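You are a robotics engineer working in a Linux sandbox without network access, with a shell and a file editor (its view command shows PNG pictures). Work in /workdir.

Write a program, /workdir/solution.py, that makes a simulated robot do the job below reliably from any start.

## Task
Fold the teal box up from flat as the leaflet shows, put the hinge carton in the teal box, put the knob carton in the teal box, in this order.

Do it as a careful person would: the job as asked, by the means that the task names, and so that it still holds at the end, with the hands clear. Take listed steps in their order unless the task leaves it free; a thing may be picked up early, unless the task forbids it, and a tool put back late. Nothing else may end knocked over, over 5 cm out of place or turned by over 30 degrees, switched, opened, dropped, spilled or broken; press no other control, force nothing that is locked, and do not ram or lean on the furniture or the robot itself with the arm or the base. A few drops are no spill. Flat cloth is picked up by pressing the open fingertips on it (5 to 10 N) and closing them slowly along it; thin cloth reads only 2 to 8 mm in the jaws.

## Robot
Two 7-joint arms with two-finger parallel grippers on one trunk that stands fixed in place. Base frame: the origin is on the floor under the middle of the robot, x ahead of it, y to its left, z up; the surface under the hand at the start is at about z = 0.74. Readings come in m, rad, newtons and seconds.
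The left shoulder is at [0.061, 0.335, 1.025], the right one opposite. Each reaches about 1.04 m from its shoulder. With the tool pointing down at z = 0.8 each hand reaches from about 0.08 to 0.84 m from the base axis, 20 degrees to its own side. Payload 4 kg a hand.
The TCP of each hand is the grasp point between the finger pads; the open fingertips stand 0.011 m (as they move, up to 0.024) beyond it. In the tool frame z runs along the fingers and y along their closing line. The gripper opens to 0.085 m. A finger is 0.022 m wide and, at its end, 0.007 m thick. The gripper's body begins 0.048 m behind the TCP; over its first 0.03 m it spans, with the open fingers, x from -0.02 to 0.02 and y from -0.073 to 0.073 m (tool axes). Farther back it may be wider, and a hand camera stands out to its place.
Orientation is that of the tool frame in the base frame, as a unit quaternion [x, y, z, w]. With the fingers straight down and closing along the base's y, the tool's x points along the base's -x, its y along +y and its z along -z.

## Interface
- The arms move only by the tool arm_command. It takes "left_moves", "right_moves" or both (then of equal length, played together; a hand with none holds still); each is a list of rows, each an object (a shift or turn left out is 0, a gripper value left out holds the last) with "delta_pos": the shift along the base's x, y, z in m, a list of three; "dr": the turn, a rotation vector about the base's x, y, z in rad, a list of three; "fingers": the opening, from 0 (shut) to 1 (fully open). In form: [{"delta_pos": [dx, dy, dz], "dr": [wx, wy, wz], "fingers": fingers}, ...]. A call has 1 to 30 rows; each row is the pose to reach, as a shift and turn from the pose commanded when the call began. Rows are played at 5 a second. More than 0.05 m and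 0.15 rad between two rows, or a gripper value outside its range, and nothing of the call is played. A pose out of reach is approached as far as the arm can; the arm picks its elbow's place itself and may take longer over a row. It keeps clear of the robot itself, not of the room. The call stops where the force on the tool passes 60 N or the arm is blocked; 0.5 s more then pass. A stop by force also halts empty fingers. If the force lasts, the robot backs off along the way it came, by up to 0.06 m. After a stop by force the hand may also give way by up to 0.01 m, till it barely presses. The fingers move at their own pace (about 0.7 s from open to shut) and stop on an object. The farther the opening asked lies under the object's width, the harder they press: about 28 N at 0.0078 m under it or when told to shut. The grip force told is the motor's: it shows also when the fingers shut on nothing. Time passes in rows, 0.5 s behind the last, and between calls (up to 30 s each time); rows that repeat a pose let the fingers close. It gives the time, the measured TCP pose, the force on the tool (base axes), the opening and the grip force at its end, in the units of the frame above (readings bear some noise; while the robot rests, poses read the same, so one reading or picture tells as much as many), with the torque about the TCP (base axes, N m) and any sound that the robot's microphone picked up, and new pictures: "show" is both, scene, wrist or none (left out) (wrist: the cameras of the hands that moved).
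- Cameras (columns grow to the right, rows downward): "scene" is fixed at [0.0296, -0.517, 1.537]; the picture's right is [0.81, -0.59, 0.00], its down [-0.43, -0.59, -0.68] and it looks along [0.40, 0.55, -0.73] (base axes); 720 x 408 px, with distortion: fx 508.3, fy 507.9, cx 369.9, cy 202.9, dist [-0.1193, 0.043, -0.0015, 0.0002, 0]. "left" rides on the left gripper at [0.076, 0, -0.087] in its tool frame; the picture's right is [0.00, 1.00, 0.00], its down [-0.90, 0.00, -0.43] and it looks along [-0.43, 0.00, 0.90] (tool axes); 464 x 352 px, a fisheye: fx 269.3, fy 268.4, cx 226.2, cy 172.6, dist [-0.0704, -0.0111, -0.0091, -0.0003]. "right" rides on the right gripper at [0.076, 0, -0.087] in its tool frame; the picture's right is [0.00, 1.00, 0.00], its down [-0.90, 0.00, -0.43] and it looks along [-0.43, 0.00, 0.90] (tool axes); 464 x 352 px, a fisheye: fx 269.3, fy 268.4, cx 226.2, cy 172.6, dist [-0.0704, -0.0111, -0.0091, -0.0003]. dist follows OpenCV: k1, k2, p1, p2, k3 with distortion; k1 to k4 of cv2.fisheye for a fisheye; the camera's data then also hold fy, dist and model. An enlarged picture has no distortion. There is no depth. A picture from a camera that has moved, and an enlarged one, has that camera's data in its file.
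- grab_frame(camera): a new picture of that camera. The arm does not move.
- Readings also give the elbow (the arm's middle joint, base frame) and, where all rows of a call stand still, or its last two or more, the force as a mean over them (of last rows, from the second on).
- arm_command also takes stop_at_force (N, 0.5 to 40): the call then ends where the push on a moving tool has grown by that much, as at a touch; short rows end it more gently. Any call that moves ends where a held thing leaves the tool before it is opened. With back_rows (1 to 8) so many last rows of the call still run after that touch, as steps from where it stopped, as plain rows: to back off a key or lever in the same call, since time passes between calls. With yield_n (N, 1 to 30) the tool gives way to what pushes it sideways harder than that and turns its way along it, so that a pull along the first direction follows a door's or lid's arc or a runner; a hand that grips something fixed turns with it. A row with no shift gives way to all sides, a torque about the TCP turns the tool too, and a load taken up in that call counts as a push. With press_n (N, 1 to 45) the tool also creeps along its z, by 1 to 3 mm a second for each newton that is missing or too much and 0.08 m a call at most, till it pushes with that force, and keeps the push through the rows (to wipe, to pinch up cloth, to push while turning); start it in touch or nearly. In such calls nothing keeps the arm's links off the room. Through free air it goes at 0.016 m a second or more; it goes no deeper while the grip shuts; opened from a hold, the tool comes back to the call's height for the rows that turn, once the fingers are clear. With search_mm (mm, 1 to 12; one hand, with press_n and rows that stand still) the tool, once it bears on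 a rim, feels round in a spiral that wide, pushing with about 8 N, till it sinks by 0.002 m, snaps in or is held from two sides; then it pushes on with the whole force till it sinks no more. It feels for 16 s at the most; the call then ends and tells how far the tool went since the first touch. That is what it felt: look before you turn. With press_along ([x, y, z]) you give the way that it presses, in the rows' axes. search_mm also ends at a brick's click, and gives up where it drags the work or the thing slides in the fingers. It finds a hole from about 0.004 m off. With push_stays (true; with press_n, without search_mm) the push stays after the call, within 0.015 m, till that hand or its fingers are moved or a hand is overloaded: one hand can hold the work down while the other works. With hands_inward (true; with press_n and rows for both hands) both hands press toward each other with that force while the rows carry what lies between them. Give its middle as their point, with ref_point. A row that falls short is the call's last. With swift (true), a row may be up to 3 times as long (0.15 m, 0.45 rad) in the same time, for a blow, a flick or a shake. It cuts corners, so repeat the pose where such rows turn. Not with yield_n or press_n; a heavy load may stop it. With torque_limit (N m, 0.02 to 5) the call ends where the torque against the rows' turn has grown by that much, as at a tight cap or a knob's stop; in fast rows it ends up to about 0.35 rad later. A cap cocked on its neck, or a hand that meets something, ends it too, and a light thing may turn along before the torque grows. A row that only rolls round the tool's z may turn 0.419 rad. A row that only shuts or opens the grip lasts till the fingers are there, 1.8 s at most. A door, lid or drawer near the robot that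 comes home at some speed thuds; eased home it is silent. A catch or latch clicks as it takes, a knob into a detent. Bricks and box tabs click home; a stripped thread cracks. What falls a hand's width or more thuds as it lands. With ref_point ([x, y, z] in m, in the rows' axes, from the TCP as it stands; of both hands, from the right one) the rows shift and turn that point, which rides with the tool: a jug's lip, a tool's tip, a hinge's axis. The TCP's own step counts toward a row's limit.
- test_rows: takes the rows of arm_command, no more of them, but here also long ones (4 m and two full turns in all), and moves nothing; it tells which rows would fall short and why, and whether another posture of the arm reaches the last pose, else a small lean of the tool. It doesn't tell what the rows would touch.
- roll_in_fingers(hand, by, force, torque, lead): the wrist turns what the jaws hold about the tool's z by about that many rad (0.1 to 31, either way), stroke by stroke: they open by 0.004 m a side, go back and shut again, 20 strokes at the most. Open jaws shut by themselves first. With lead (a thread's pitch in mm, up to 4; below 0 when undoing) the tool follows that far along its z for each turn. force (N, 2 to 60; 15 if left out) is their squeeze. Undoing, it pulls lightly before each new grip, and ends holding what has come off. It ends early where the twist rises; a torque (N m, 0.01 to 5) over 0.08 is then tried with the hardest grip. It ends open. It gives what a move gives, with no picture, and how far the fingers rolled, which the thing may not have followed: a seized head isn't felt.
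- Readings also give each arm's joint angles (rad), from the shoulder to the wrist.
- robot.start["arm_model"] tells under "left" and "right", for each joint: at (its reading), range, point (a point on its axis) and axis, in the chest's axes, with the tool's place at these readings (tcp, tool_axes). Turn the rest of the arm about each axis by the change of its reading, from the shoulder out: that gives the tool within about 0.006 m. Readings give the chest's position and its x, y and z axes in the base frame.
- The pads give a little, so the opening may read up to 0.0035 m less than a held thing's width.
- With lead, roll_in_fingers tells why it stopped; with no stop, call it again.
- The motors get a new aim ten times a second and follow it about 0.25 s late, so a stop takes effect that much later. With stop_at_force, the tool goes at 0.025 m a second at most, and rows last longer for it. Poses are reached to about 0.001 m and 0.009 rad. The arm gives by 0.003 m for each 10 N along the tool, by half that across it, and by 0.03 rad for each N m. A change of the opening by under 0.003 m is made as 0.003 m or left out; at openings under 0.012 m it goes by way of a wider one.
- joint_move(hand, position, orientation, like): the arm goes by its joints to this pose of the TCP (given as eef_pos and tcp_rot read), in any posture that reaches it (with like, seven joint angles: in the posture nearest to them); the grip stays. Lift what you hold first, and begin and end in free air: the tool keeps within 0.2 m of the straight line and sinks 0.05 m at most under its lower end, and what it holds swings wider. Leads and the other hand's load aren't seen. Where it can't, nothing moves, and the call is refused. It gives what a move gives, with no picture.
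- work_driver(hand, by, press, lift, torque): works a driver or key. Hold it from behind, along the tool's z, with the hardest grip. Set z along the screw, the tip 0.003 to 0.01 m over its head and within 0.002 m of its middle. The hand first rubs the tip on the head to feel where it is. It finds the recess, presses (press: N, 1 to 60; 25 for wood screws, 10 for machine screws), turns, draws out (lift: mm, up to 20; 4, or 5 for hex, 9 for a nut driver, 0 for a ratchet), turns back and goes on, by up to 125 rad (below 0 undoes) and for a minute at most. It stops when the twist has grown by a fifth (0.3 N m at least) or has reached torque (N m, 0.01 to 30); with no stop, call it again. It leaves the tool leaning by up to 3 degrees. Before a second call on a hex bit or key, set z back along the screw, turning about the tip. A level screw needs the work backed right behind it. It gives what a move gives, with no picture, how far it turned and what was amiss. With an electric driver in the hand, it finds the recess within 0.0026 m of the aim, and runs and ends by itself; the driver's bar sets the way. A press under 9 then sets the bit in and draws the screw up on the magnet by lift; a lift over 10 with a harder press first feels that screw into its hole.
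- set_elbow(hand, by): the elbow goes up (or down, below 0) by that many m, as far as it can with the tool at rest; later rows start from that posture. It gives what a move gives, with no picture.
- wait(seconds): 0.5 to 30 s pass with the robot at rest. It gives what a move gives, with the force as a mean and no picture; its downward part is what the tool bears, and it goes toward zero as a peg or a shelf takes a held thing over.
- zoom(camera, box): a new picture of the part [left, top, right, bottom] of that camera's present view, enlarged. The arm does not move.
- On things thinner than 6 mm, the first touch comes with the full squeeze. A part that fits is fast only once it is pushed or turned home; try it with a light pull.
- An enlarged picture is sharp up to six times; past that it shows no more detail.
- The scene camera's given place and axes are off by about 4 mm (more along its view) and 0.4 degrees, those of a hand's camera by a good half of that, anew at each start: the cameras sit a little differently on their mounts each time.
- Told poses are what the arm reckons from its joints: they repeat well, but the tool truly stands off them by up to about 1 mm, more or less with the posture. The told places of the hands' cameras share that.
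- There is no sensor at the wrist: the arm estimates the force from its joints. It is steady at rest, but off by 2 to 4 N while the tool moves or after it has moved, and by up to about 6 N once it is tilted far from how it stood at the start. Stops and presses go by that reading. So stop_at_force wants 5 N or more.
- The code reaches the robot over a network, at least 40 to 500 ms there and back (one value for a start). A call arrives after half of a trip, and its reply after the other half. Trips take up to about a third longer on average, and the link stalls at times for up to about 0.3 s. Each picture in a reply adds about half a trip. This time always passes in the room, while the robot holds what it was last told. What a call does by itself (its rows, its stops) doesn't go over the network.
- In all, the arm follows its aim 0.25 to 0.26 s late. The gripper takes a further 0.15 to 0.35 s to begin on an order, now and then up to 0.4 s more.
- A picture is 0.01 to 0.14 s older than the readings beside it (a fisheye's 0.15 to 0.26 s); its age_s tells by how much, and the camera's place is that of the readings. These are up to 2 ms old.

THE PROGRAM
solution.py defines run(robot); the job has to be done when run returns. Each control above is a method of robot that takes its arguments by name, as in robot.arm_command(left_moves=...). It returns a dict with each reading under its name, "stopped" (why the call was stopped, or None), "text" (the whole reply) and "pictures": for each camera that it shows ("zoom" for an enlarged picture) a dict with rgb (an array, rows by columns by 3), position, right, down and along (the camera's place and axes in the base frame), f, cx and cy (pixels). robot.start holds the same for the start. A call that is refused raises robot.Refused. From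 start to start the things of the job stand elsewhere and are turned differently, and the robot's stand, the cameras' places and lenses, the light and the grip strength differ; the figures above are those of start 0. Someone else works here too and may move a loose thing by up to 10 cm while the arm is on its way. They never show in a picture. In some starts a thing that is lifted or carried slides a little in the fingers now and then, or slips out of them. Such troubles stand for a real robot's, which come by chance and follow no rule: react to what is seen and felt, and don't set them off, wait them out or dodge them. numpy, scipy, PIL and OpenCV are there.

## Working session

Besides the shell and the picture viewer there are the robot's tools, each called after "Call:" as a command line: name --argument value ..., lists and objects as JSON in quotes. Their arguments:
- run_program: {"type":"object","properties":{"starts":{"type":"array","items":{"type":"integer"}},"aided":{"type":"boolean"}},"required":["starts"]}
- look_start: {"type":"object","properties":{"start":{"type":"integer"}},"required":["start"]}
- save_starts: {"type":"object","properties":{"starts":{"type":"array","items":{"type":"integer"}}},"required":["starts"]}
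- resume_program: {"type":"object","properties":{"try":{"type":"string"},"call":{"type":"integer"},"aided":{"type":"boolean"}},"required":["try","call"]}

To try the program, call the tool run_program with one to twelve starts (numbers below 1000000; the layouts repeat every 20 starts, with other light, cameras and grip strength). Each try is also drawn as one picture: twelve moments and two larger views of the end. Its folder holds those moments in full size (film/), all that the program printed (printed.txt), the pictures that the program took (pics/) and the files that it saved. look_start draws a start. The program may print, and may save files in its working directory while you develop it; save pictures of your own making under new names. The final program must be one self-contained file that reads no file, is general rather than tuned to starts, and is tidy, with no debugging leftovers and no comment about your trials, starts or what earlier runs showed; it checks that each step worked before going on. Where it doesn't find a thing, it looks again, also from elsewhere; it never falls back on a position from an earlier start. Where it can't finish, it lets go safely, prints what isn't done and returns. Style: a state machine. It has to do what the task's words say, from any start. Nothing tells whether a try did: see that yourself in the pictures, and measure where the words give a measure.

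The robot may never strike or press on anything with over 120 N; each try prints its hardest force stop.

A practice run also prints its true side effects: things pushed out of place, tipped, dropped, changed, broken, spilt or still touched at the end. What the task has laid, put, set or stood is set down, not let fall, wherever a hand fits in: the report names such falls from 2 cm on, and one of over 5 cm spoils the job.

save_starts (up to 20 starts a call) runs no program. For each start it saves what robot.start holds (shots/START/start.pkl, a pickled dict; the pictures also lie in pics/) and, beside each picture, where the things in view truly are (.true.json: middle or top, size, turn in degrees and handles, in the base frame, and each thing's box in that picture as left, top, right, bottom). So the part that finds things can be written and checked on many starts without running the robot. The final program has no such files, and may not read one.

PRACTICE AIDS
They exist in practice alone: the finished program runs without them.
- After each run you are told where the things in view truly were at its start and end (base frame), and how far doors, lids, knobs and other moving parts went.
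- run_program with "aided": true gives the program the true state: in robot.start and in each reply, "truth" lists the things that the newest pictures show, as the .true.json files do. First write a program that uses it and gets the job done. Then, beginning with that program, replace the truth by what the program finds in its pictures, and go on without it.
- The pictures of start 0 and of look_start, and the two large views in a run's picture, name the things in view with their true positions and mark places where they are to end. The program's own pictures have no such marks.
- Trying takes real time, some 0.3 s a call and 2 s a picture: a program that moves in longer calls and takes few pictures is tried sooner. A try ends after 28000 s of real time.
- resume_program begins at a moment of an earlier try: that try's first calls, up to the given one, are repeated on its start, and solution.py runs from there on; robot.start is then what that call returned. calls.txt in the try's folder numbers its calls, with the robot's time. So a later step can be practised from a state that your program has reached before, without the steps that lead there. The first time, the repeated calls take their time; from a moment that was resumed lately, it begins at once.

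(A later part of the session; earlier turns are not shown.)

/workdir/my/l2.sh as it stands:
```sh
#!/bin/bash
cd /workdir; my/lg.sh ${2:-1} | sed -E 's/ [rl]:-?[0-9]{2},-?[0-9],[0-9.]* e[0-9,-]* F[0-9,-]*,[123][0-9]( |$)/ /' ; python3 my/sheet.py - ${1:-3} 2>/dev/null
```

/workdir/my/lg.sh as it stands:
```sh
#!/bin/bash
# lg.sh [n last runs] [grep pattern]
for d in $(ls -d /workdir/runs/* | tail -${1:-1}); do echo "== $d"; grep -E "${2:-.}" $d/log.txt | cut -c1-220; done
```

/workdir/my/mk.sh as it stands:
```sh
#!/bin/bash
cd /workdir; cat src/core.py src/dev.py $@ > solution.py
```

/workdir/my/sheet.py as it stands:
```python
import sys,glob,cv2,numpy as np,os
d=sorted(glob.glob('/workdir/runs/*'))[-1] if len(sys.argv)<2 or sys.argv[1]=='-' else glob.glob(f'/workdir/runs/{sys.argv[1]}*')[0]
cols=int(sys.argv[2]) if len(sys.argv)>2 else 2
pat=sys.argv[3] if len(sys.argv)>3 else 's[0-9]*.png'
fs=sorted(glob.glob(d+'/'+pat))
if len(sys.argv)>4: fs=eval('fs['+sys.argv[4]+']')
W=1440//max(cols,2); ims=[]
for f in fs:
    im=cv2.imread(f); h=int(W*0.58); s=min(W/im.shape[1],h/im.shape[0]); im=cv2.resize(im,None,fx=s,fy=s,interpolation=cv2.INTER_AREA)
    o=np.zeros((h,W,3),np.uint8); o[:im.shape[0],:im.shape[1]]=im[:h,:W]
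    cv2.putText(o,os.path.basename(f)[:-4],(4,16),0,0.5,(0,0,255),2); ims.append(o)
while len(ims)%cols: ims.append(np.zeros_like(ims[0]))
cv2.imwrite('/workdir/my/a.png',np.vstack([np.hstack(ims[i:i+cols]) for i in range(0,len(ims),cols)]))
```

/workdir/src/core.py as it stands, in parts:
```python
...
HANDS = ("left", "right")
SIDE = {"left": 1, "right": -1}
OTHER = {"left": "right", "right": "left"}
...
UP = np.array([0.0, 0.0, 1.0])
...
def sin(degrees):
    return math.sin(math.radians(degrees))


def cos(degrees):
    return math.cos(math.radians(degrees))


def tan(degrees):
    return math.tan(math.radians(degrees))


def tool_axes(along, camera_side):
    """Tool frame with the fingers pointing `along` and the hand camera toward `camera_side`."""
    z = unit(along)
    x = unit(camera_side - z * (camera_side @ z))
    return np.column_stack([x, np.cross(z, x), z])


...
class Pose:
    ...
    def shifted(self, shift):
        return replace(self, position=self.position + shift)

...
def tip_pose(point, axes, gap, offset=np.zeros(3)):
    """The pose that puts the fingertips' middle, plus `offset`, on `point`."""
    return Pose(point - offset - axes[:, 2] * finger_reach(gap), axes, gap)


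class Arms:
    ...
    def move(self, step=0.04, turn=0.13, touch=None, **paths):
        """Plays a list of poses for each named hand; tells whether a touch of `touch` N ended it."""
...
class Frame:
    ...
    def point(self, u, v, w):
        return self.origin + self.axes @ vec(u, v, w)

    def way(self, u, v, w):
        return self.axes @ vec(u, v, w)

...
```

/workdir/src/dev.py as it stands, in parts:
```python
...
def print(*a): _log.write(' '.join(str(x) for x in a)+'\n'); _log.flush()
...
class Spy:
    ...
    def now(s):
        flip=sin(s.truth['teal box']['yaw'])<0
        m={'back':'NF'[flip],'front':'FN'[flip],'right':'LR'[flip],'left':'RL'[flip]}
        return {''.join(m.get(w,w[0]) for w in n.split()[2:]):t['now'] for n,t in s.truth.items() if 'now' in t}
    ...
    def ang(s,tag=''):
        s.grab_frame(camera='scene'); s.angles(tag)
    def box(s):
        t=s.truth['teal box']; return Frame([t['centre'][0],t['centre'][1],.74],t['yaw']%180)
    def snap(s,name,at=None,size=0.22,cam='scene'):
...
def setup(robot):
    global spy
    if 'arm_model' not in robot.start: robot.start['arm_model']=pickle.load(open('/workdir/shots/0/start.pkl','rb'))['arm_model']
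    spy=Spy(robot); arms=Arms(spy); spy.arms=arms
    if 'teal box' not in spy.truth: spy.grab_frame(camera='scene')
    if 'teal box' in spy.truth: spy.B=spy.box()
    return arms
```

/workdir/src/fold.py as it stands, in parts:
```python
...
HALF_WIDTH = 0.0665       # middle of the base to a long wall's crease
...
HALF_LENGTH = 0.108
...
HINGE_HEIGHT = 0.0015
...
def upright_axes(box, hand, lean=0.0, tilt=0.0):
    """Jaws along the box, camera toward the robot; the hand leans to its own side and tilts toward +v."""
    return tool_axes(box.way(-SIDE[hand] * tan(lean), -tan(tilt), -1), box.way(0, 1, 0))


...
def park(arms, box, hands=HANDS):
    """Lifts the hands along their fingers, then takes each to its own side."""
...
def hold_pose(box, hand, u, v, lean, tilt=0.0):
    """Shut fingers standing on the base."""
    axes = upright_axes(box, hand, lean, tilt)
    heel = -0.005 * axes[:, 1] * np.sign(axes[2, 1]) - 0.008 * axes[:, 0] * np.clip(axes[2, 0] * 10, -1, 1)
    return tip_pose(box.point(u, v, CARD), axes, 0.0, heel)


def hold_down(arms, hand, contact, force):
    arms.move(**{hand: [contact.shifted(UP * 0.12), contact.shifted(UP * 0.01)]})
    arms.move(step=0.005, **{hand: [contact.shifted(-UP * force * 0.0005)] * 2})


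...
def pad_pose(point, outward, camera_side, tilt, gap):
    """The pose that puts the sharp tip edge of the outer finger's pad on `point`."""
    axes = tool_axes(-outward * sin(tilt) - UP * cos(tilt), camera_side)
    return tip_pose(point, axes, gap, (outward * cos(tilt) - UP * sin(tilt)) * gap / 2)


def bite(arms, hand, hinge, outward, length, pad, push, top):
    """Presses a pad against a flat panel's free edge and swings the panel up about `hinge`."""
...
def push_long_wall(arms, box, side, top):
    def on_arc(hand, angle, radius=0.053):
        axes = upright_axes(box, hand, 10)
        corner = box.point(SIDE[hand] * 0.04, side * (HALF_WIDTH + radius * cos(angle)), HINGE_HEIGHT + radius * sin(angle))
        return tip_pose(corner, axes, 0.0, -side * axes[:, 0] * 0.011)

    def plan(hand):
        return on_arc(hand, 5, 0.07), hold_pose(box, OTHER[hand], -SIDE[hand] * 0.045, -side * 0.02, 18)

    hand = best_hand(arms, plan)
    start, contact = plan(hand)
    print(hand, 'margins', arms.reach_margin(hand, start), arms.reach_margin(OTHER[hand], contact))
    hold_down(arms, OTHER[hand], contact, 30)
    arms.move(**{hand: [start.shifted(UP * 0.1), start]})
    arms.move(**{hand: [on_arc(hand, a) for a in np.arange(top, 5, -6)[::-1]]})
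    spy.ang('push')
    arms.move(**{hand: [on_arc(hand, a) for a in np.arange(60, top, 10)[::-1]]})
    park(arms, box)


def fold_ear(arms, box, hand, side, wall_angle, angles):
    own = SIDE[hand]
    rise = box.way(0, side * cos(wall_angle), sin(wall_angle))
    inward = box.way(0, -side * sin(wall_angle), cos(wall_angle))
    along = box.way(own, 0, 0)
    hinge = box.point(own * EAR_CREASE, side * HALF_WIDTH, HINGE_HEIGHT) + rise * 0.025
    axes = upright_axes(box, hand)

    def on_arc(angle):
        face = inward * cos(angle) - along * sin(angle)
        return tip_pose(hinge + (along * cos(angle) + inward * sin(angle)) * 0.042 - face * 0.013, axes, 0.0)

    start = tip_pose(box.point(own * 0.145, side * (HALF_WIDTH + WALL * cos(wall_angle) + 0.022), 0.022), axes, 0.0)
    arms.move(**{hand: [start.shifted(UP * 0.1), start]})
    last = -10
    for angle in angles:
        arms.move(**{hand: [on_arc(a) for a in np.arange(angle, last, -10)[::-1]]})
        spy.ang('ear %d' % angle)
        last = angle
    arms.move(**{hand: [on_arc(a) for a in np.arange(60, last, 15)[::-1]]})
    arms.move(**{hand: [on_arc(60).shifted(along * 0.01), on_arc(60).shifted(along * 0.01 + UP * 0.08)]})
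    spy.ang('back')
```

Call:
resume_program --try "021_start13" --call 84 --aided true

```text
start 13: the program ran to its end; ended at 204 s after 29 calls; force stops 0; side effects: kit box is still touched; kit box right inner is still touched; picture: runs/023_start13/film.png
truly, at the start (base frame, m): teal box middle [0.391, 0.001, 0.741], turned 77.0 degrees; hinge carton middle [0.53, 0.279, 0.754], turned 161.0 degrees; teal box inside top [0.387, 0.002, 0.743], turned 77.0 degrees; knob carton middle [0.512, -0.33, 0.754], turned -22.0 degrees; teal box right inner wall middle [0.438, 0.205, 0.741], turned to 0.0 degrees (shut 90.0, open 0.0); teal box right wall top middle [0.43, 0.172, 0.741], turned to 0.0 degrees (shut 90.0, open 0.0); teal box left front ear middle [0.456, -0.152, 0.741], turned to 0.0 degrees (shut 90.0, open 0.0); teal box left wall top middle [0.352, -0.169, 0.741], turned to 0.0 degrees (shut 90.0, open 0.0); teal box left outer wall middle [0.36, -0.135, 0.741], turned to 0.0 degrees (shut 90.0, open 0.0); teal box left inner wall middle [0.345, -0.203, 0.741], turned to 0.0 degrees (shut 90.0, open 0.0); teal box right outer wall middle [0.423, 0.138, 0.741], turned to 0.0 degrees (shut 90.0, open 0.0); teal box right front ear middle [0.516, 0.111, 0.741], turned to 0.0 degrees (shut 90.0, open 0.0); teal box right back ear middle [0.327, 0.154, 0.741], turned to 0.0 degrees (shut 90.0, open 0.0); teal box front wall middle [0.487, -0.021, 0.741], turned to 0.0 degrees (shut 90.0, open 0.0); teal box left back ear middle [0.267, -0.108, 0.741], turned to 0.0 degrees (shut 90.0, open 0.0); leaflet middle [0.723, -0.162, 0.873], turned -87.0 degrees
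truly, at the end (base frame, m): teal box middle [0.395, -0.001, 0.741], turned 79.0 degrees; hinge carton middle [0.53, 0.279, 0.754], turned 161.0 degrees; teal box inside top [0.391, 0.0, 0.743], turned 79.0 degrees; knob carton middle [0.512, -0.33, 0.754], turned -22.0 degrees; teal box right inner wall middle [0.411, 0.083, 0.813], turned to 86.1 degrees (shut 90.0, open 0.0); teal box right wall top middle [0.417, 0.114, 0.808], turned to 7.4 degrees (shut 90.0, open 0.0); teal box right outer wall middle [0.417, 0.11, 0.773], turned to 82.5 degrees (shut 90.0, open 0.0); teal box right back ear middle [0.363, 0.111, 0.782], turned to 94.1 degrees (shut 90.0, open 0.0); teal box right front ear middle [0.466, 0.091, 0.782], turned to 92.6 degrees (shut 90.0, open 0.0); teal box left outer wall middle [0.367, -0.138, 0.742], turned to 0.0 degrees (shut 90.0, open 0.0); teal box front wall middle [0.473, -0.016, 0.77], turned to 65.1 degrees (shut 90.0, open 0.0); teal box back wall middle [0.316, 0.015, 0.77], turned to 64.3 degrees (shut 90.0, open 0.0); teal box left front ear middle [0.446, -0.148, 0.769], turned to -1.0 degrees (shut 90.0, open 0.0); teal box left back ear middle [0.289, -0.117, 0.768], turned to -1.2 degrees (shut 90.0, open 0.0); teal box left wall top middle [0.36, -0.172, 0.742], turned to -0.0 degrees (shut 90.0, open 0.0); teal box left inner wall middle [0.353, -0.206, 0.742], turned to 0.0 degrees (shut 90.0, open 0.0)
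truly, parts that move: teal box right inner wall turns from 90 (shut) to 0 (open) degrees: 0 at the start, 0 to 86.1 on the way, 86.1 at the end; teal box right wall top turns from 90 (shut) to 0 (open) degrees: 0 at the start, -0.3 to 11.7 on the way, 7.4 at the end; teal box left front ear turns from 90 (shut) to 0 (open) degrees: 0 at the start, -1 to 0 on the way, -1 at the end; teal box left wall top turns from 90 (shut) to 0 (open) degrees: 0 at the start, 0 to 0 on the way, -0 at the end; teal box left outer wall turns from 90 (shut) to 0 (open) degrees: 0 at the start, 0 to 0 on the way, 0 at the end; teal box left inner wall turns from 90 (shut) to 0 (open) degrees: 0 at the start, 0 to 0 on the way, 0 at the end; teal box right outer wall turns from 90 (shut) to 0 (open) degrees: 0 at the start, 0 to 82.5 on the way, 82.5 at the end; teal box right front ear turns from 90 (shut) to 0 (open) degrees: 0 at the start, 0 to 92.6 on the way, 92.6 at the end
```

```bash
cd /workdir && my/l2.sh
```

```text
== /workdir/runs/023_start13
#1 r:-45,0,15.8 e0,0,1 F0,0,1 
#2 
#3 l:217,0,103.1 e-1,0,0 F0,-2,1 o60.3 
#4 l:218,0,13.4 e0,0,0 F-1,-3,1 o60.3 
#5 l:218,0,3.5 e1,-1,2 F-2,-3,5 o60.9 
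#6 l:206,0,6.3 e9,0,0 F16,-1,-1 o63.5 
  > depth=13.0 d0,0,0.0  Fw=65 LFe=83 LNe=84 Liw=2 Lwt=1 Nw=64 RFe=-1 RNe=-1
#8 l:167,0,62.2 e2,0,2 F4,0,6 o62.1 
  > top d0,0,0.0  Fw=65 LFe=83 LNe=84 Liw=61 Lwt=10 Nw=64 RFe=-1 RNe=-1
#10 l:192,0,59.6 e0,1,0 F-2,-2,0 o60.3 
  > rel d0,0,0.0  Fw=65 LFe=83 LNe=84 Liw=29 Nw=64 RFe=-1 RNe=-1
MARK 11
#12 l:239,0,11.1 e13,0,5 F19,-3,16 
  > in d-3,-1,0.0  Fw=65 LFe=83 LNe=84 Liw=40 Nw=64 RFe=-1 RNe=-1
#14 l:214,0,35.8 e1,0,0 F-1,-2,-1 
  > a20 d-3,-1,0.0  Fw=65 LFe=83 LNe=84 Liw=49 Low=8 Lwt=8 Nw=64 RFe=-1 RNe=-1
#16 l:195,0,68.0 e0,0,1 F1,-1,-1 
  > a40 d-3,-1,0.0  Fw=65 LFe=83 LNe=84 Liw=54 Low=17 Lwt=10 Nw=64 RFe=-1 RNe=-1
#18 l:167,0,91.2 e0,0,0 F3,-2,-1 
  > a60 d-3,-1,0.0  Fw=65 LFe=83 LNe=84 Liw=54 Low=34 Lwt=10 Nw=64 RFe=-1 RNe=-1
#20 l:142,0,101.9 e0,0,0 F1,-1,1 
  > a75 d-3,-1,0.0  Fw=65 LFe=83 LNe=84 Liw=53 Low=48 Lwt=10 Nw=64 RFe=-1 RNe=-1
#22 l:114,0,105.1 e0,0,0 F0,-1,1 
  > a90 d-3,-1,0.0  Fw=65 LFe=83 LNe=84 Liw=54 Low=62 Lwt=10 Nw=64 RFe=-1 RNe=-1
#24 l:89,0,97.0 e0,0,0 F1,-3,4 
  > b110 d-3,-1,0.0  Fw=65 LFe=83 LNe=84 Liw=61 Low=73 Lwt=12 Nw=64 RFe=-1 RNe=-1
#26 l:73,0,77.1 e-2,0,4 F-2,-1,9 
  > b130 d-3,-1,0.0  Fw=65 LFe=86 LNe=87 Liw=83 Low=79 Lwt=10 Nw=64 RFe=-1 RNe=-1
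#28 r:-46,-1,3.1 e-1,-1,13 F-7,4,30 
  > b150 d-3,-2,0.0  Fw=65 LFe=92 LNe=94 Liw=86 Low=82 Lwt=7 Nw=64 RFe=-1 RNe=-1
```

View /workdir/my/a.png

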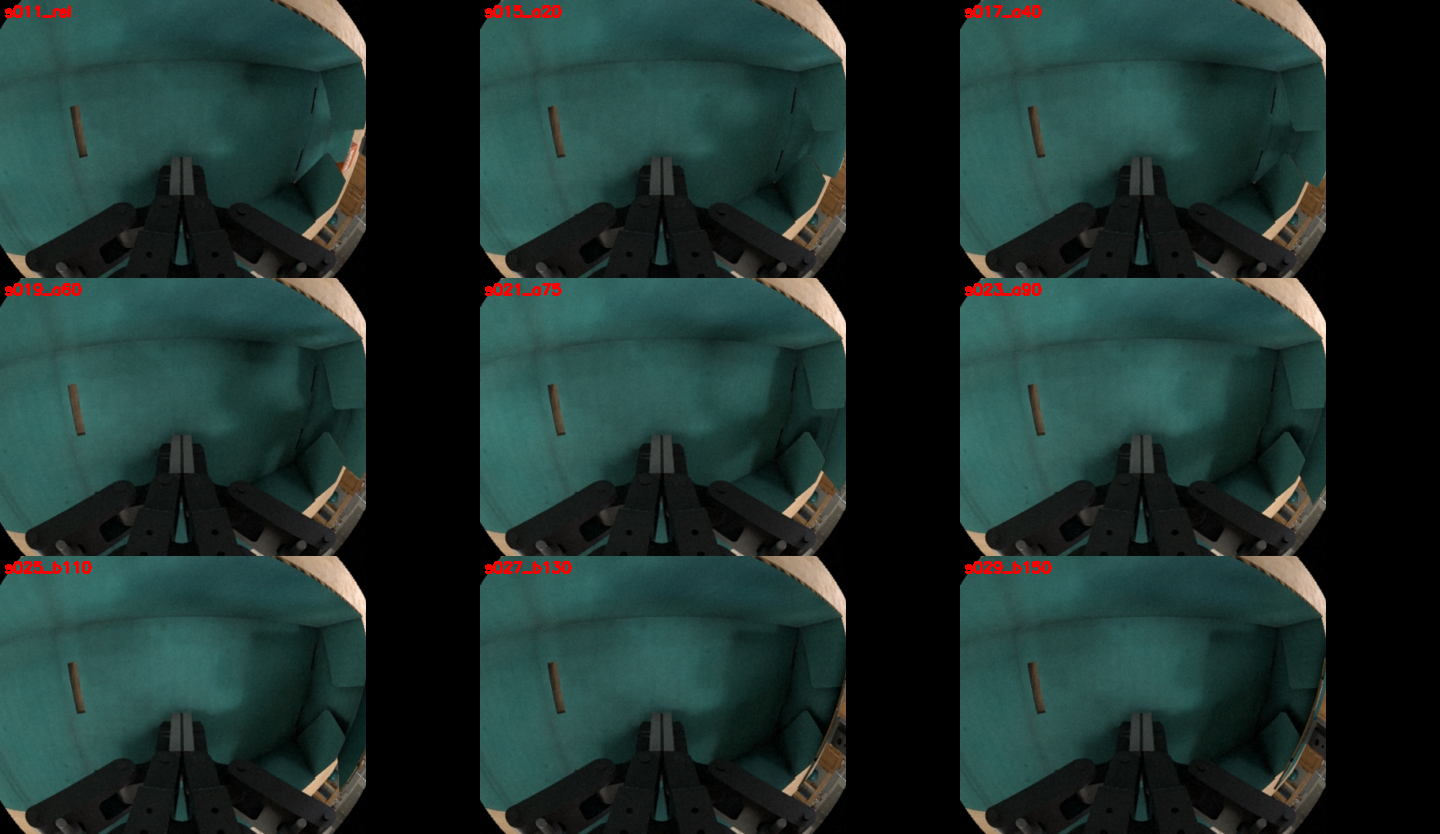

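```bash
cd /workdir && grep '#28' runs/023*/log.txt
cat > my/e.py <<'EOF'
def run(robot):
    arms=setup(robot); box=spy.B
    hand='right'
    def on_arc(angle, radius=0.053):
        axes = upright_axes(box, hand, 10)
        corner = box.point(SIDE[hand] * 0.04, side * (HALF_WIDTH + radius * cos(angle)), HINGE_HEIGHT + radius * sin(angle))
        return tip_pose(corner, axes, 0.0, -side * axes[:, 0] * 0.011)
    for side in (-1,1):
        hold_down(arms, OTHER[hand], hold_pose(box, OTHER[hand], -SIDE[hand] * 0.045, -side * 0.02, 18), 30)
        arms.move(**{hand: [on_arc(45).shifted(UP * 0.1), on_arc(45)]})
        for top,wait in (((140,10),(140,30),(145,0),(150,0)) if side<0 else ((140,0),(140,0),(140,0),(155,0),(165,0))):
            arms.move(**{hand: [on_arc(a) for a in np.arange(top, 45, -6)[::-1]]})
            if wait: spy.wait(seconds=wait)
            spy.ang('push %d %d'%(top,wait))
            arms.move(**{hand: [on_arc(a) for a in np.arange(45, top, 10)[::-1]]})
            spy.ang('back')
        park(arms,box)
    spy.wait(seconds=30); spy.ang('later')
EOF
my/mk.sh src/fold.py my/e.py
```

```text
#28 l:69,0,75.0 e-5,0,9 F-5,1,18 r:-46,-1,3.1 e-1,-1,13 F-7,4,30 
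```

Call:
resume_program --try "021_start13" --call 54 --aided true

```text
start 13: the program ran to its end; ended at 298 s after 52 calls; force stops 0; side effects: none; picture: runs/024_start13/film.png
truly, at the start (base frame, m): teal box middle [0.391, 0.001, 0.741], turned 77.0 degrees; hinge carton middle [0.53, 0.279, 0.754], turned 161.0 degrees; teal box inside top [0.387, 0.002, 0.743], turned 77.0 degrees; knob carton middle [0.512, -0.33, 0.754], turned -22.0 degrees; teal box right inner wall middle [0.438, 0.205, 0.741], turned to 0.0 degrees (shut 90.0, open 0.0); teal box right wall top middle [0.43, 0.172, 0.741], turned to 0.0 degrees (shut 90.0, open 0.0); teal box left front ear middle [0.456, -0.152, 0.741], turned to 0.0 degrees (shut 90.0, open 0.0); teal box left wall top middle [0.352, -0.169, 0.741], turned to 0.0 degrees (shut 90.0, open 0.0); teal box left outer wall middle [0.36, -0.135, 0.741], turned to 0.0 degrees (shut 90.0, open 0.0); teal box left inner wall middle [0.345, -0.203, 0.741], turned to 0.0 degrees (shut 90.0, open 0.0); teal box right outer wall middle [0.423, 0.138, 0.741], turned to 0.0 degrees (shut 90.0, open 0.0); teal box right front ear middle [0.516, 0.111, 0.741], turned to 0.0 degrees (shut 90.0, open 0.0); teal box right back ear middle [0.327, 0.154, 0.741], turned to 0.0 degrees (shut 90.0, open 0.0); teal box front wall middle [0.487, -0.021, 0.741], turned to 0.0 degrees (shut 90.0, open 0.0); teal box left back ear middle [0.267, -0.108, 0.741], turned to 0.0 degrees (shut 90.0, open 0.0); leaflet middle [0.723, -0.162, 0.873], turned -87.0 degrees
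truly, at the end (base frame, m): teal box middle [0.395, 0.004, 0.741], turned 78.0 degrees; hinge carton middle [0.53, 0.279, 0.754], turned 161.0 degrees; teal box inside top [0.391, 0.005, 0.743], turned 78.0 degrees; knob carton middle [0.512, -0.33, 0.754], turned -22.0 degrees; teal box left front ear middle [0.44, -0.143, 0.771], turned to -7.3 degrees (shut 90.0, open 0.0); teal box right front ear middle [0.494, 0.121, 0.771], turned to -7.3 degrees (shut 90.0, open 0.0); teal box right back ear middle [0.339, 0.147, 0.772], turned to -36.2 degrees (shut 90.0, open 0.0); teal box left back ear middle [0.287, -0.106, 0.772], turned to -36.2 degrees (shut 90.0, open 0.0); teal box left wall top middle [0.36, -0.167, 0.742], turned to -0.0 degrees (shut 90.0, open 0.0); teal box right wall top middle [0.43, 0.175, 0.742], turned to -0.0 degrees (shut 90.0, open 0.0); teal box right outer wall middle [0.423, 0.141, 0.742], turned to 0.0 degrees (shut 90.0, open 0.0); teal box left outer wall middle [0.367, -0.133, 0.742], turned to 0.0 degrees (shut 90.0, open 0.0); teal box left inner wall middle [0.353, -0.201, 0.742], turned to 0.0 degrees (shut 90.0, open 0.0); teal box right inner wall middle [0.437, 0.209, 0.742], turned to -0.0 degrees (shut 90.0, open 0.0); teal box back wall middle [0.33, 0.017, 0.773], turned to 90.1 degrees (shut 90.0, open 0.0); teal box front wall middle [0.463, -0.01, 0.773], turned to 84.3 degrees (shut 90.0, open 0.0)
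truly, parts that move: teal box right inner wall turns from 90 (shut) to 0 (open) degrees: 0 at the start, 0 to 0 on the way, -0 at the end; teal box right wall top turns from 90 (shut) to 0 (open) degrees: 0 at the start, 0 to 0 on the way, -0 at the end; teal box left front ear turns from 90 (shut) to 0 (open) degrees: 0 at the start, -19.6 to 0 on the way, -7.3 at the end; teal box left wall top turns from 90 (shut) to 0 (open) degrees: 0 at the start, 0 to 0 on the way, -0 at the end; teal box left outer wall turns from 90 (shut) to 0 (open) degrees: 0 at the start, 0 to 0 on the way, 0 at the end; teal box left inner wall turns from 90 (shut) to 0 (open) degrees: 0 at the start, 0 to 0 on the way, 0 at the end; teal box right outer wall turns from 90 (shut) to 0 (open) degrees: 0 at the start, 0 to 0.1 on the way, 0 at the end; teal box right front ear turns from 90 (shut) to 0 (open) degrees: 0 at the start, -19.6 to 0 on the way, -7.3 at the end
```

```bash
cd /workdir && my/lg.sh | sed -E 's/ l:[^ ]* [^ ]* [^ ]*//' | grep -v 'F-\?[0-2],-\?[0-2],-\?[0-2] '
```

```text
== /workdir/runs/024_start13
#1 
#2 
#4 r:-39,-40,38.6 e0,-3,3 F1,-7,4 c16
  > push 140 10 d0,-1,0.0  Fw=138 LFe=-6 LNe=-1 Nw=71 RFe=-6 RNe=-1
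  > back d0,-1,0.0  Fw=82 LFe=-1 LNe=-1 Nw=71 RFe=-1 RNe=-1
#9 r:-39,-39,38.7 e0,-3,3 F0,-6,6 c16
  > push 140 30 d0,-1,-1.0  Fw=138 LFe=-6 LNe=-1 Nw=71 RFe=-6 RNe=-1
  > back d0,-1,-1.0  Fw=82 LFe=-1 LNe=-1 Nw=71 RFe=-1 RNe=-1
#14 r:-39,-38,36.3 e0,-4,4 F1,-7,8 c13
  > push 145 0 d0,-1,-1.0  Fw=141 LFe=-12 LNe=-1 Nw=71 RFe=-12 RNe=-1
  > back d0,-1,-1.0  Fw=83 LFe=-1 LNe=-1 Nw=71 RFe=-1 RNe=-1
#18 r:-39,-35,34.3 e0,-4,6 F-2,-7,14 c11
  > push 150 0 d0,-1,-1.0  Fw=144 LFe=-20 LNe=-1 Nw=71 RFe=-20 RNe=-1
  > back d-1,-1,-1.0  Fw=84 LFe=-7 LNe=-1 Nw=71 RFe=-7 RNe=-1
#25 
#26 
#28 r:-39,38,38.1 e0,1,2 F-2,5,5 c14
  > push 140 0 d0,0,-1.0  Fw=84 LFe=-7 LNe=-8 Nw=139 RFe=-7 RNe=-8
  > back d0,-1,-1.0  Fw=84 LFe=-7 LNe=-1 Nw=77 RFe=-7 RNe=-1
#32 r:-39,37,37.8 e0,1,2 F-2,6,6 c15
  > push 140 0 d0,-1,-1.0  Fw=84 LFe=-7 LNe=-8 Nw=139 RFe=-7 RNe=-8
  > back d0,-1,-1.0  Fw=84 LFe=-7 LNe=-1 Nw=79 RFe=-7 RNe=-1
#36 r:-39,37,37.6 e0,1,2 F-1,5,7 c15
  > push 140 0 d0,-1,-1.0  Fw=84 LFe=-7 LNe=-8 Nw=139 RFe=-7 RNe=-8
  > back d0,-1,-1.0  Fw=84 LFe=-7 LNe=-1 Nw=81 RFe=-7 RNe=-1
#40 r:-39,32,30.8 e0,3,7 F-2,10,17 c8
  > push 155 0 d0,-1,-1.0  Fw=84 LFe=-7 LNe=-33 Nw=149 RFe=-7 RNe=-33
  > back d0,-1,-1.0  Fw=84 LFe=-7 LNe=-18 Nw=85 RFe=-7 RNe=-18
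#44 r:-39,26,20.8 e0,0,6 F-3,4,13 c5
  > push 165 0 d0,-1,-1.0  Fw=84 LFe=-7 LNe=-74 Nw=160 RFe=-7 RNe=-74
  > back d0,-1,-1.0  Fw=84 LFe=-7 LNe=-36 Nw=90 RFe=-7 RNe=-36
  > later d2,-1,-1.0  Fw=84 LFe=-7 LNe=-36 Nw=90 RFe=-7 RNe=-36
```

```bash
cd /workdir
python3 - <<'EOF'
s=open('src/fold.py').read()
s=s.replace("""    spy.ang('push')
""","""    arms.robot.wait(seconds=8)
    spy.ang('push')
""")
s=s.replace("WALL * cos(wall_angle) + 0.022","WALL * cos(wall_angle) + 0.03")
s+='''

MID_CREASE = 0.175
INNER_WALL = 0.065


def close_end(arms, box, hand):
    own = SIDE[hand]
    outward = box.way(own, 0, 0)

    def pad(point):
        return pad_pose(point, outward, box.way(0, 1, 0), 6, 0.06)

    def inner_finger(u, w, gap, lean=0.0):
        axes = upright_axes(box, hand, lean)
        return tip_pose(box.point(own * u, 0, w), axes, gap, (-outward * cos(lean) + UP * sin(lean)) * gap / 2)

    hold_down(arms, OTHER[hand], hold_pose(box, OTHER[hand], -own * 0.05, 0, 20), 30)
    arms.move(**{hand: [pad(box.point(own * 0.248, 0, 0.1))]})
    bite(arms, hand, box.point(own * MID_CREASE, 0, 0), outward, INNER_WALL, pad, 13, 60)
    arms.move(step=0.02, **{hand: [inner_finger(0.25, 0.075, 0.0), inner_finger(0.25, 0.012, 0.0), inner_finger(0.238, 0.014, 0.0), inner_finger(0.218, 0.03, 0.0)]})
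    spy.ang('under')
    arms.move(**{hand: [inner_finger(HALF_LENGTH + 0.007 + 0.102 * cos(a), 0.102 * sin(a), 0.0) for a in range(20, 95, 5)]})
    spy.ang('up'); print('MARK', spy.n)
    roll(arms, box, hand)


def roll(arms, box, hand):
    own = SIDE[hand]
    outward = box.way(own, 0, 0)

    def inner_finger(u, w, gap, lean=0.0):
        axes = upright_axes(box, hand, lean)
        return tip_pose(box.point(own * u, 0, w), axes, gap, (-outward * cos(lean) + UP * sin(lean)) * gap / 2)

    arms.move(step=0.01, **{hand: [inner_finger(0.11, 0.102, g, g * 200) for g in (0.015, 0.03, 0.045, 0.06, 0.075)]})
    for u, w, gap, lean in ((0.088, 0.097, 0.075, 15), (0.07, 0.08, 0.075, 15), (0.066, 0.072, 0.06, 15), (0.064, 0.066, 0.048, 15), (0.066, 0.055, 0.045, 10), (0.07, 0.045, 0.04, 6), (0.078, 0.036, 0.032, 3), (0.088, 0.03, 0.022, 0), (0.097, 0.028, 0.013, 0), (0.1, 0.028, 0.008, 0)):
        arms.move(step=0.005, **{hand: [inner_finger(u, w, gap, lean)]})
        spy.ang()
'''
open('src/fold.py','w').write(s)
EOF
cat > my/e.py <<'EOF'
def run(robot):
    arms=setup(robot); box=spy.B; spy.verbose=False
    for side in (-1,1):
        push_long_wall(arms,box,side,148); spy.ang('parked'); box=spy.B=spy.box()
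    print('MARK',spy.n)
    for hand in HANDS:
        hold_down(arms, OTHER[hand], hold_pose(box,OTHER[hand],-SIDE[hand]*0.05,0,18), 20)
        for side in (1,-1):
            fold_ear(arms,box,hand,side,spy.now()['Nw' if side>0 else 'Fw'],(158,))
        park(arms,box); spy.ang('ears'); box=spy.B=spy.box()
    print('MARK',spy.n); spy.verbose=True
    close_end(arms,box,'left')
EOF
my/mk.sh src/fold.py my/e.py
```

```text
(no output)
```

Call:
resume_program --try "021_start13" --call 33 --aided true

```text
start 13: the program ran to its end; ended at 256 s after 93 calls; force stops 0; side effects: kit box is still touched; kit box right side is still touched; kit box right inner is still touched; kit box left front ear is still touched; kit box left back ear is still touched; picture: runs/025_start13/film.png
truly, at the start (base frame, m): teal box middle [0.391, 0.001, 0.741], turned 77.0 degrees; hinge carton middle [0.53, 0.279, 0.754], turned 161.0 degrees; teal box inside top [0.387, 0.002, 0.743], turned 77.0 degrees; knob carton middle [0.512, -0.33, 0.754], turned -22.0 degrees; teal box right inner wall middle [0.438, 0.205, 0.741], turned to 0.0 degrees (shut 90.0, open 0.0); teal box right wall top middle [0.43, 0.172, 0.741], turned to 0.0 degrees (shut 90.0, open 0.0); teal box left front ear middle [0.456, -0.152, 0.741], turned to 0.0 degrees (shut 90.0, open 0.0); teal box left wall top middle [0.352, -0.169, 0.741], turned to 0.0 degrees (shut 90.0, open 0.0); teal box left outer wall middle [0.36, -0.135, 0.741], turned to 0.0 degrees (shut 90.0, open 0.0); teal box left inner wall middle [0.345, -0.203, 0.741], turned to 0.0 degrees (shut 90.0, open 0.0); teal box right outer wall middle [0.423, 0.138, 0.741], turned to 0.0 degrees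 (shut 90.0, open 0.0); teal box right front ear middle [0.516, 0.111, 0.741], turned to 0.0 degrees (shut 90.0, open 0.0); teal box right back ear middle [0.327, 0.154, 0.741], turned to 0.0 degrees (shut 90.0, open 0.0); teal box front wall middle [0.487, -0.021, 0.741], turned to 0.0 degrees (shut 90.0, open 0.0); teal box left back ear middle [0.267, -0.108, 0.741], turned to 0.0 degrees (shut 90.0, open 0.0); leaflet middle [0.723, -0.162, 0.873], turned -87.0 degrees
truly, at the end (base frame, m): teal box middle [0.396, 0.003, 0.741], turned 79.0 degrees; hinge carton middle [0.53, 0.279, 0.754], turned 161.0 degrees; teal box inside top [0.392, 0.003, 0.743], turned 79.0 degrees; knob carton middle [0.512, -0.33, 0.754], turned -22.0 degrees; teal box right wall top middle [0.417, 0.108, 0.808], turned to 28.1 degrees (shut 90.0, open 0.0); teal box right inner wall middle [0.413, 0.088, 0.786], turned to 115.8 degrees (shut 90.0, open 0.0); teal box right outer wall middle [0.417, 0.109, 0.773], turned to 89.6 degrees (shut 90.0, open 0.0); teal box right front ear middle [0.459, 0.097, 0.777], turned to 89.5 degrees (shut 90.0, open 0.0); teal box right back ear middle [0.375, 0.114, 0.777], turned to 89.5 degrees (shut 90.0, open 0.0); teal box left back ear middle [0.332, -0.094, 0.777], turned to 84.8 degrees (shut 90.0, open 0.0); teal box left front ear middle [0.416, -0.113, 0.777], turned to 82.5 degrees (shut 90.0, open 0.0); teal box left outer wall middle [0.368, -0.135, 0.742], turned to 0.0 degrees (shut 90.0, open 0.0); teal box back wall middle [0.325, 0.017, 0.773], turned to 79.1 degrees (shut 90.0, open 0.0); teal box front wall middle [0.467, -0.012, 0.773], turned to 79.2 degrees (shut 90.0, open 0.0); teal box left wall top middle [0.361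, -0.169, 0.742], turned to -0.0 degrees (shut 90.0, open 0.0); teal box left inner wall middle [0.354, -0.202, 0.742], turned to 0.0 degrees (shut 90.0, open 0.0)
truly, parts that move: teal box right inner wall turns from 90 (shut) to 0 (open) degrees: 0 at the start, 0 to 115.8 on the way, 115.8 at the end; teal box right wall top turns from 90 (shut) to 0 (open) degrees: 0 at the start, -0.5 to 28.1 on the way, 28.1 at the end; teal box left front ear turns from 90 (shut) to 0 (open) degrees: 0 at the start, -19.4 to 156.3 on the way, 82.5 at the end; teal box left wall top turns from 90 (shut) to 0 (open) degrees: 0 at the start, 0 to 0 on the way, -0 at the end; teal box left outer wall turns from 90 (shut) to 0 (open) degrees: 0 at the start, 0 to 0 on the way, 0 at the end; teal box left inner wall turns from 90 (shut) to 0 (open) degrees: 0 at the start, 0 to 0 on the way, 0 at the end; teal box right outer wall turns from 90 (shut) to 0 (open) degrees: 0 at the start, 0 to 91.3 on the way, 89.6 at the end; teal box right front ear turns from 90 (shut) to 0 (open) degrees: 0 at the start, -19.4 to 154.1 on the way, 89.5 at the end
```

```bash
cd /workdir && my/lg.sh | sed -E 's/ r:-4[^ ]* [^ ]* [^ ]*//'
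```

```text
== /workdir/runs/025_start13
right margins 0.22973549057641063 0.1503278007035117
  > push d-1,-1,-0.0  Fw=143 LFe=-19 Nw=18 RFe=-19
  > parked d1,-1,-0.0  Fw=85 LFe=-7 Nw=18 RFe=-7
right margins 0.08158499009586756 0.18900868750817285
  > push d-1,-3,1.0  Fw=85 LFe=-7 LNe=-18 Nw=143 RFe=-7 RNe=-18
  > parked d0,-2,1.0  Fw=85 LFe=-7 LNe=-6 Nw=84 RFe=-7 RNe=-6
MARK 22
  > ear 158 d0,-1,-1.0  Fw=85 LFe=-7 LNe=157 Nw=78 RFe=-7 RNe=-6
  > back d0,-1,-1.0  Fw=85 LFe=-7 LNe=83 Nw=77 RFe=-7 RNe=-6
  > ear 158 d0,-1,0.0  Fw=80 LFe=154 LNe=83 Nw=77 RFe=-7 RNe=-6
  > back d0,-1,0.0  Fw=79 LFe=82 LNe=83 Nw=77 RFe=-7 RNe=-6
  > ears d-1,0,-1.0  Fw=79 LFe=82 LNe=83 Nw=77 RFe=-7 RNe=-6
  > ear 158 d0,0,1.0  Fw=79 LFe=82 LNe=83 Nw=76 RFe=-7 RNe=159
  > back d0,0,1.0  Fw=79 LFe=82 LNe=83 Nw=76 RFe=-7 RNe=85
  > ear 158 d0,0,-0.0  Fw=78 LFe=81 LNe=83 Nw=76 RFe=156 RNe=85
  > back d0,0,-0.0  Fw=78 LFe=81 LNe=83 Nw=76 RFe=83 RNe=85
  > ears d1,0,1.0  Fw=78 LFe=81 LNe=83 Nw=76 RFe=83 RNe=85
MARK 58
#59 
#60 
#61 l:218,0,104.5 e1,1,1 F-2,-2,-1 o60.3 
#62 l:218,0,13.9 e0,0,1 F-1,-2,0 o60.3 
#63 l:217,0,3.7 e0,0,2 F-1,-2,6 o60.9 
#64 l:206,0,7.1 e9,0,1 F12,-3,-1 o63.2 
  > depth=13.0 d0,0,0.0  Fw=78 LFe=81 LNe=83 Liw=2 Lwt=2 Nw=76 RFe=83 RNe=85
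#66 l:166,0,62.8 e2,0,3 F2,-2,4 o61.5 
  > top d0,0,0.0  Fw=78 LFe=81 LNe=83 Liw=59 Lwt=11 Nw=76 RFe=83 RNe=85
#68 l:192,0,60.1 e0,0,1 F-2,-2,0 o60.3 
#69 l:218,0,31.7 e0,1,2 F0,1,1 
  > under d0,0,0.0  Fw=78 LFe=81 LNe=83 Liw=54 Low=1 Lwt=9 Nw=76 RFe=83 RNe=85
#71 l:114,0,103.4 e0,0,1 F1,0,0 
  > up d0,0,0.0  Fw=78 LFe=83 LNe=83 Liw=48 Low=68 Lwt=9 Nw=76 RFe=83 RNe=85
MARK 72
#73 l:145,0,94.0 e0,0,1 F-2,-2,2 o75.7 
#74 l:124,0,88.7 e0,0,1 F0,0,3 o75.7 
  >  d0,0,0.0  Fw=78 LFe=88 LNe=87 Liw=49 Low=83 Lwt=9 Nw=76 RFe=83 RNe=85
#76 l:106,0,72.0 e0,0,1 F-1,-2,3 o75.7 
  >  d0,0,0.0  Fw=78 LFe=91 LNe=91 Liw=63 Low=90 Lwt=12 Nw=76 RFe=83 RNe=85
#78 l:95,0,65.9 e0,0,2 F2,-3,3 o60.0 
  >  d0,0,0.0  Fw=77 LFe=94 LNe=94 Liw=74 Low=91 Lwt=12 Nw=76 RFe=83 RNe=85
#80 l:87,0,61.0 e0,-1,1 F1,-1,1 o48.1 
  >  d0,0,0.0  Fw=77 LFe=94 LNe=93 Liw=83 Low=91 Lwt=12 Nw=76 RFe=83 RNe=85
#82 l:87,0,52.2 e0,0,1 F0,-3,3 o45.2 
  >  d0,0,0.0  Fw=77 LFe=91 LNe=91 Liw=99 Low=90 Lwt=11 Nw=76 RFe=83 RNe=85
#84 l:89,0,45.1 e0,0,2 F-1,-1,5 o40.3 
  >  d0,0,0.0  Fw=77 LFe=90 LNe=90 Liw=112 Low=90 Lwt=11 Nw=76 RFe=83 RNe=85
#86 l:90,0,42.8 e-3,-1,7 F-4,1,14 o38.0 
  >  d0,0,0.0  Fw=78 LFe=90 LNe=90 Liw=115 Low=90 Lwt=14 Nw=77 RFe=83 RNe=85
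#88 l:91,0,41.0 e-7,-1,10 F-8,2,20 o35.7 
  >  d0,0,0.0  Fw=78 LFe=90 LNe=90 Liw=116 Low=90 Lwt=19 Nw=78 RFe=83 RNe=85
#90 l:93,0,38.6 e-10,-1,9 F-12,2,17 o33.1 
  >  d0,-1,0.0  Fw=79 LFe=90 LNe=90 Liw=115 Low=90 Lwt=24 Nw=78 RFe=83 RNe=85
#92 l:95,-1,36.6 e-9,-1,8 F-12,1,13 o31.3 
  >  d1,-1,0.0  Fw=79 LFe=90 LNe=90 Liw=116 Low=90 Lwt=28 Nw=79 RFe=83 RNe=85
```

```bash
cd /workdir
cat > my/e.py <<'EOF'
def run(robot):
    arms=setup(robot); box=spy.B
    hand='left'; own=1; outward=box.way(own,0,0); g='right'
    def inner_finger(u, w, gap, lean=0.0):
        axes = upright_axes(box, hand, lean)
        return tip_pose(box.point(own * u, 0, w), axes, gap, (-outward * cos(lean) + UP * sin(lean)) * gap / 2)
    arms.aim[hand]=inner_finger(0.07, 0.045, 0.04, 6)
    arms.aim[g]=hold_pose(box, g, -own * 0.05, 0, 20).shifted(-UP*.015)
    park(arms,box,(g,)); spy.ang('left')
    axes=tool_axes(box.way(own*tan(8),0,-1),outward)
    def ears(w,gap): return tip_pose(box.point(-own*.108,0,w),axes,gap)
    arms.move(**{g:[replace(ears(.2,.075),position=arms.aim[g].position),ears(.12,.075),ears(.08,.075)]})
    for w,gap in ((.072,.075),(.068,.075),(.066,.065),(.063,.055),(.061,.047),(.06,.04)):
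        arms.move(step=.003,**{g:[ears(w,gap)]*2}); spy.ang()
    print('MARK',spy.n)
    for u, w, gap, lean in ((0.078, 0.036, 0.032, 3), (0.088, 0.03, 0.022, 0), (0.097, 0.028, 0.013, 0), (0.1, 0.028, 0.008, 0),(.104,.028,0)+(0,)):
        arms.move(step=0.005, **{hand: [inner_finger(u, w, gap, lean)]*2})
        spy.ang()
    arms.move(**{hand: [inner_finger(.09, .028, .03)]*3}); spy.ang()
    park(arms,box); spy.snap('end')
EOF
my/mk.sh src/fold.py my/e.py
```

```text
(no output)
```

Call:
resume_program --try "025_start13" --call 85 --aided true

```text
start 13: the program crashed; ended at 229 s after 22 calls; force stops 0; side effects: kit box is still touched; picture: runs/026_start13/film.png
truly, at the start (base frame, m): teal box middle [0.391, 0.001, 0.741], turned 77.0 degrees; hinge carton middle [0.53, 0.279, 0.754], turned 161.0 degrees; teal box inside top [0.387, 0.002, 0.743], turned 77.0 degrees; knob carton middle [0.512, -0.33, 0.754], turned -22.0 degrees; teal box right inner wall middle [0.438, 0.205, 0.741], turned to 0.0 degrees (shut 90.0, open 0.0); teal box right wall top middle [0.43, 0.172, 0.741], turned to 0.0 degrees (shut 90.0, open 0.0); teal box left front ear middle [0.456, -0.152, 0.741], turned to 0.0 degrees (shut 90.0, open 0.0); teal box left wall top middle [0.352, -0.169, 0.741], turned to 0.0 degrees (shut 90.0, open 0.0); teal box left outer wall middle [0.36, -0.135, 0.741], turned to 0.0 degrees (shut 90.0, open 0.0); teal box left inner wall middle [0.345, -0.203, 0.741], turned to 0.0 degrees (shut 90.0, open 0.0); teal box right outer wall middle [0.423, 0.138, 0.741], turned to 0.0 degrees (shut 90.0, open 0.0); teal box right front ear middle [0.516, 0.111, 0.741], turned to 0.0 degrees (shut 90.0, open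 0.0); teal box right back ear middle [0.327, 0.154, 0.741], turned to 0.0 degrees (shut 90.0, open 0.0); teal box front wall middle [0.487, -0.021, 0.741], turned to 0.0 degrees (shut 90.0, open 0.0); teal box left back ear middle [0.267, -0.108, 0.741], turned to 0.0 degrees (shut 90.0, open 0.0); leaflet middle [0.723, -0.162, 0.873], turned -87.0 degrees
truly, at the end (base frame, m): teal box middle [0.396, 0.001, 0.741], turned 78.0 degrees; hinge carton middle [0.53, 0.279, 0.754], turned 161.0 degrees; teal box inside top [0.392, 0.002, 0.743], turned 78.0 degrees; knob carton middle [0.512, -0.33, 0.754], turned -22.0 degrees; teal box right back ear middle [0.373, 0.116, 0.778], turned to 83.2 degrees (shut 90.0, open 0.0); teal box right front ear middle [0.461, 0.101, 0.777], turned to 77.7 degrees (shut 90.0, open 0.0); teal box right outer wall middle [0.423, 0.138, 0.742], turned to 0.0 degrees (shut 90.0, open 0.0); teal box front wall middle [0.467, -0.013, 0.772], turned to 77.4 degrees (shut 90.0, open 0.0); teal box back wall middle [0.323, 0.016, 0.772], turned to 75.9 degrees (shut 90.0, open 0.0); teal box right wall top middle [0.43, 0.173, 0.742], turned to 0.0 degrees (shut 90.0, open 0.0); teal box left front ear middle [0.417, -0.114, 0.777], turned to 82.8 degrees (shut 90.0, open 0.0); teal box left inner wall middle [0.354, -0.204, 0.742], turned to 0.0 degrees (shut 90.0, open 0.0); teal box left wall top middle [0.361, -0.17, 0.742], turned to -0.0 degrees (shut 90.0, open 0.0); teal box left outer wall middle [0.368, -0.136, 0.742], turned to 0.0 degrees (shut 90.0, open 0.0); teal box left back ear middle [0.33, -0.095, 0.778], turned to 85.0 degrees (shut 90.0, open 0.0); teal box right inner wall middle [0.437, 0.206, 0.742], turned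 to -0.0 degrees (shut 90.0, open 0.0)
truly, parts that move: teal box right inner wall turns from 90 (shut) to 0 (open) degrees: 0 at the start, 0 to 0 on the way, -0 at the end; teal box right wall top turns from 90 (shut) to 0 (open) degrees: 0 at the start, 0 to 0 on the way, 0 at the end; teal box left front ear turns from 90 (shut) to 0 (open) degrees: 0 at the start, -19.4 to 156.3 on the way, 82.8 at the end; teal box left wall top turns from 90 (shut) to 0 (open) degrees: 0 at the start, 0 to 0 on the way, -0 at the end; teal box left outer wall turns from 90 (shut) to 0 (open) degrees: 0 at the start, 0 to 0 on the way, 0 at the end; teal box left inner wall turns from 90 (shut) to 0 (open) degrees: 0 at the start, 0 to 0 on the way, 0 at the end; teal box right outer wall turns from 90 (shut) to 0 (open) degrees: 0 at the start, 0 to 0 on the way, 0 at the end; teal box right front ear turns from 90 (shut) to 0 (open) degrees: 0 at the start, -19.4 to 154.1 on the way, 77.7 at the end
Traceback (most recent call last):
  File "solution.py", line 461, in run
    arms.move(step=0.005, **{hand: [inner_finger(u, w, gap, lean)]*2})
    ~~~~~~~~~^^^^^^^^^^^^^^^^^^^^^^^^^^^^^^^^^^^^^^^^^^^^^^^^^^^^^^^^^
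  File "solution.py", line 127, in move
    raise Setback(reply["stopped"] or "a pose was out of reach")
<run_path>.Setback: stopped in row 2 (left hand): the held thing left the tool; the commanded pose is now the measured one
```

```bash
cd /workdir && my/lg.sh; python3 my/sheet.py - 2
```

```text
== /workdir/runs/026_start13
#1 l:44,0,2.7 e-40,0,-40 F2,-1,19 r:-192,-41,182.9 e-84,-41,44 F-1,1,-2 
#2 l:44,0,2.7 e-40,0,-40 F2,-1,20 r:-254,-42,264.4 e-85,-42,44 F2,0,1 
#3 l:44,0,2.7 e-40,0,-40 F1,-1,18 r:-262,-42,266.3 e-85,-42,45 F0,-1,0 
  > left d0,0,-0.0  Fw=78 LFe=81 LNe=83 Nw=76 RFe=83 RNe=85
#5 l:44,0,2.7 e-40,0,-40 F1,-1,19 r:-192,-36,125.2 e-85,-42,44 F0,0,0 o74.8 
#6 l:44,0,2.7 e-40,0,-40 F1,-1,19 r:-192,-36,117.1 e-85,-42,44 F0,-1,0 o74.8 
  >  d0,0,-0.0  Fw=78 LFe=81 LNe=83 Nw=76 RFe=83 RNe=85
#8 l:44,0,2.7 e-40,0,-40 F1,-1,19 r:-192,-36,112.7 e-84,-42,44 F0,0,-1 o74.8 
  >  d0,0,-0.0  Fw=78 LFe=81 LNe=83 Nw=76 RFe=83 RNe=85
#10 l:44,0,2.7 e-40,0,-40 F1,-1,19 r:-192,-35,111.2 e-84,-41,44 F0,0,-1 o64.7 
  >  d0,0,-0.0  Fw=78 LFe=81 LNe=83 Nw=76 RFe=83 RNe=85
#12 l:44,0,2.7 e-40,0,-40 F1,-1,19 r:-191,-34,108.3 e-84,-42,44 F0,0,-2 o54.8 
  >  d0,0,-0.0  Fw=78 LFe=81 LNe=83 Nw=76 RFe=83 RNe=85
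#14 l:44,0,2.7 e-40,0,-40 F1,-1,19 r:-191,-35,107.0 e-84,-42,45 F0,0,-1 o46.7 
  >  d0,0,-0.0  Fw=78 LFe=81 LNe=83 Nw=76 RFe=83 RNe=85
#16 l:44,0,2.7 e-40,0,-40 F1,-1,19 r:-191,-34,105.2 e-84,-42,44 F0,0,-1 o39.7 
  >  d0,0,-0.0  Fw=78 LFe=81 LNe=83 Nw=76 RFe=83 RNe=85
MARK 17
#18 l:47,0,-2.5 e-41,-1,-39 F-1,1,16 o38.0 
  >  d-1,0,-0.0  Fw=77 LFe=78 LNe=83 Nw=76 RFe=83 RNe=85
#20 l:44,0,-1.7 e-49,0,-33 F-7,3,29 o28.7 
  >  d0,0,-0.0  Fw=77 LFe=78 LNe=83 Nw=76 RFe=83 RNe=85
#22 l:51,0,1.6 e-46,0,-27 F-1,-1,7 o14.5  stopped in row 2 (left hand): the held thing left the tool; the commanded pose is now the measured oneTraceback (most recent call last):
  File "/workdir/my/sheet.py", line 13, in <module>
    cv2.imwrite('/workdir/my/a.png',np.vstack([np.hstack(ims[i:i+cols]) for i in range(0,len(ims),cols)]))
                                    ~~~~~~~~~^^^^^^^^^^^^^^^^^^^^^^^^^^^^^^^^^^^^^^^^^^^^^^^^^^^^^^^^^^^^
    return _nx.concatenate(arrs, 0, dtype=dtype, casting=casting)
           ~~~~~~~~~~~~~~~^^^^^^^^^^^^^^^^^^^^^^^^^^^^^^^^^^^^^^^
ValueError: need at least one array to concatenate
```

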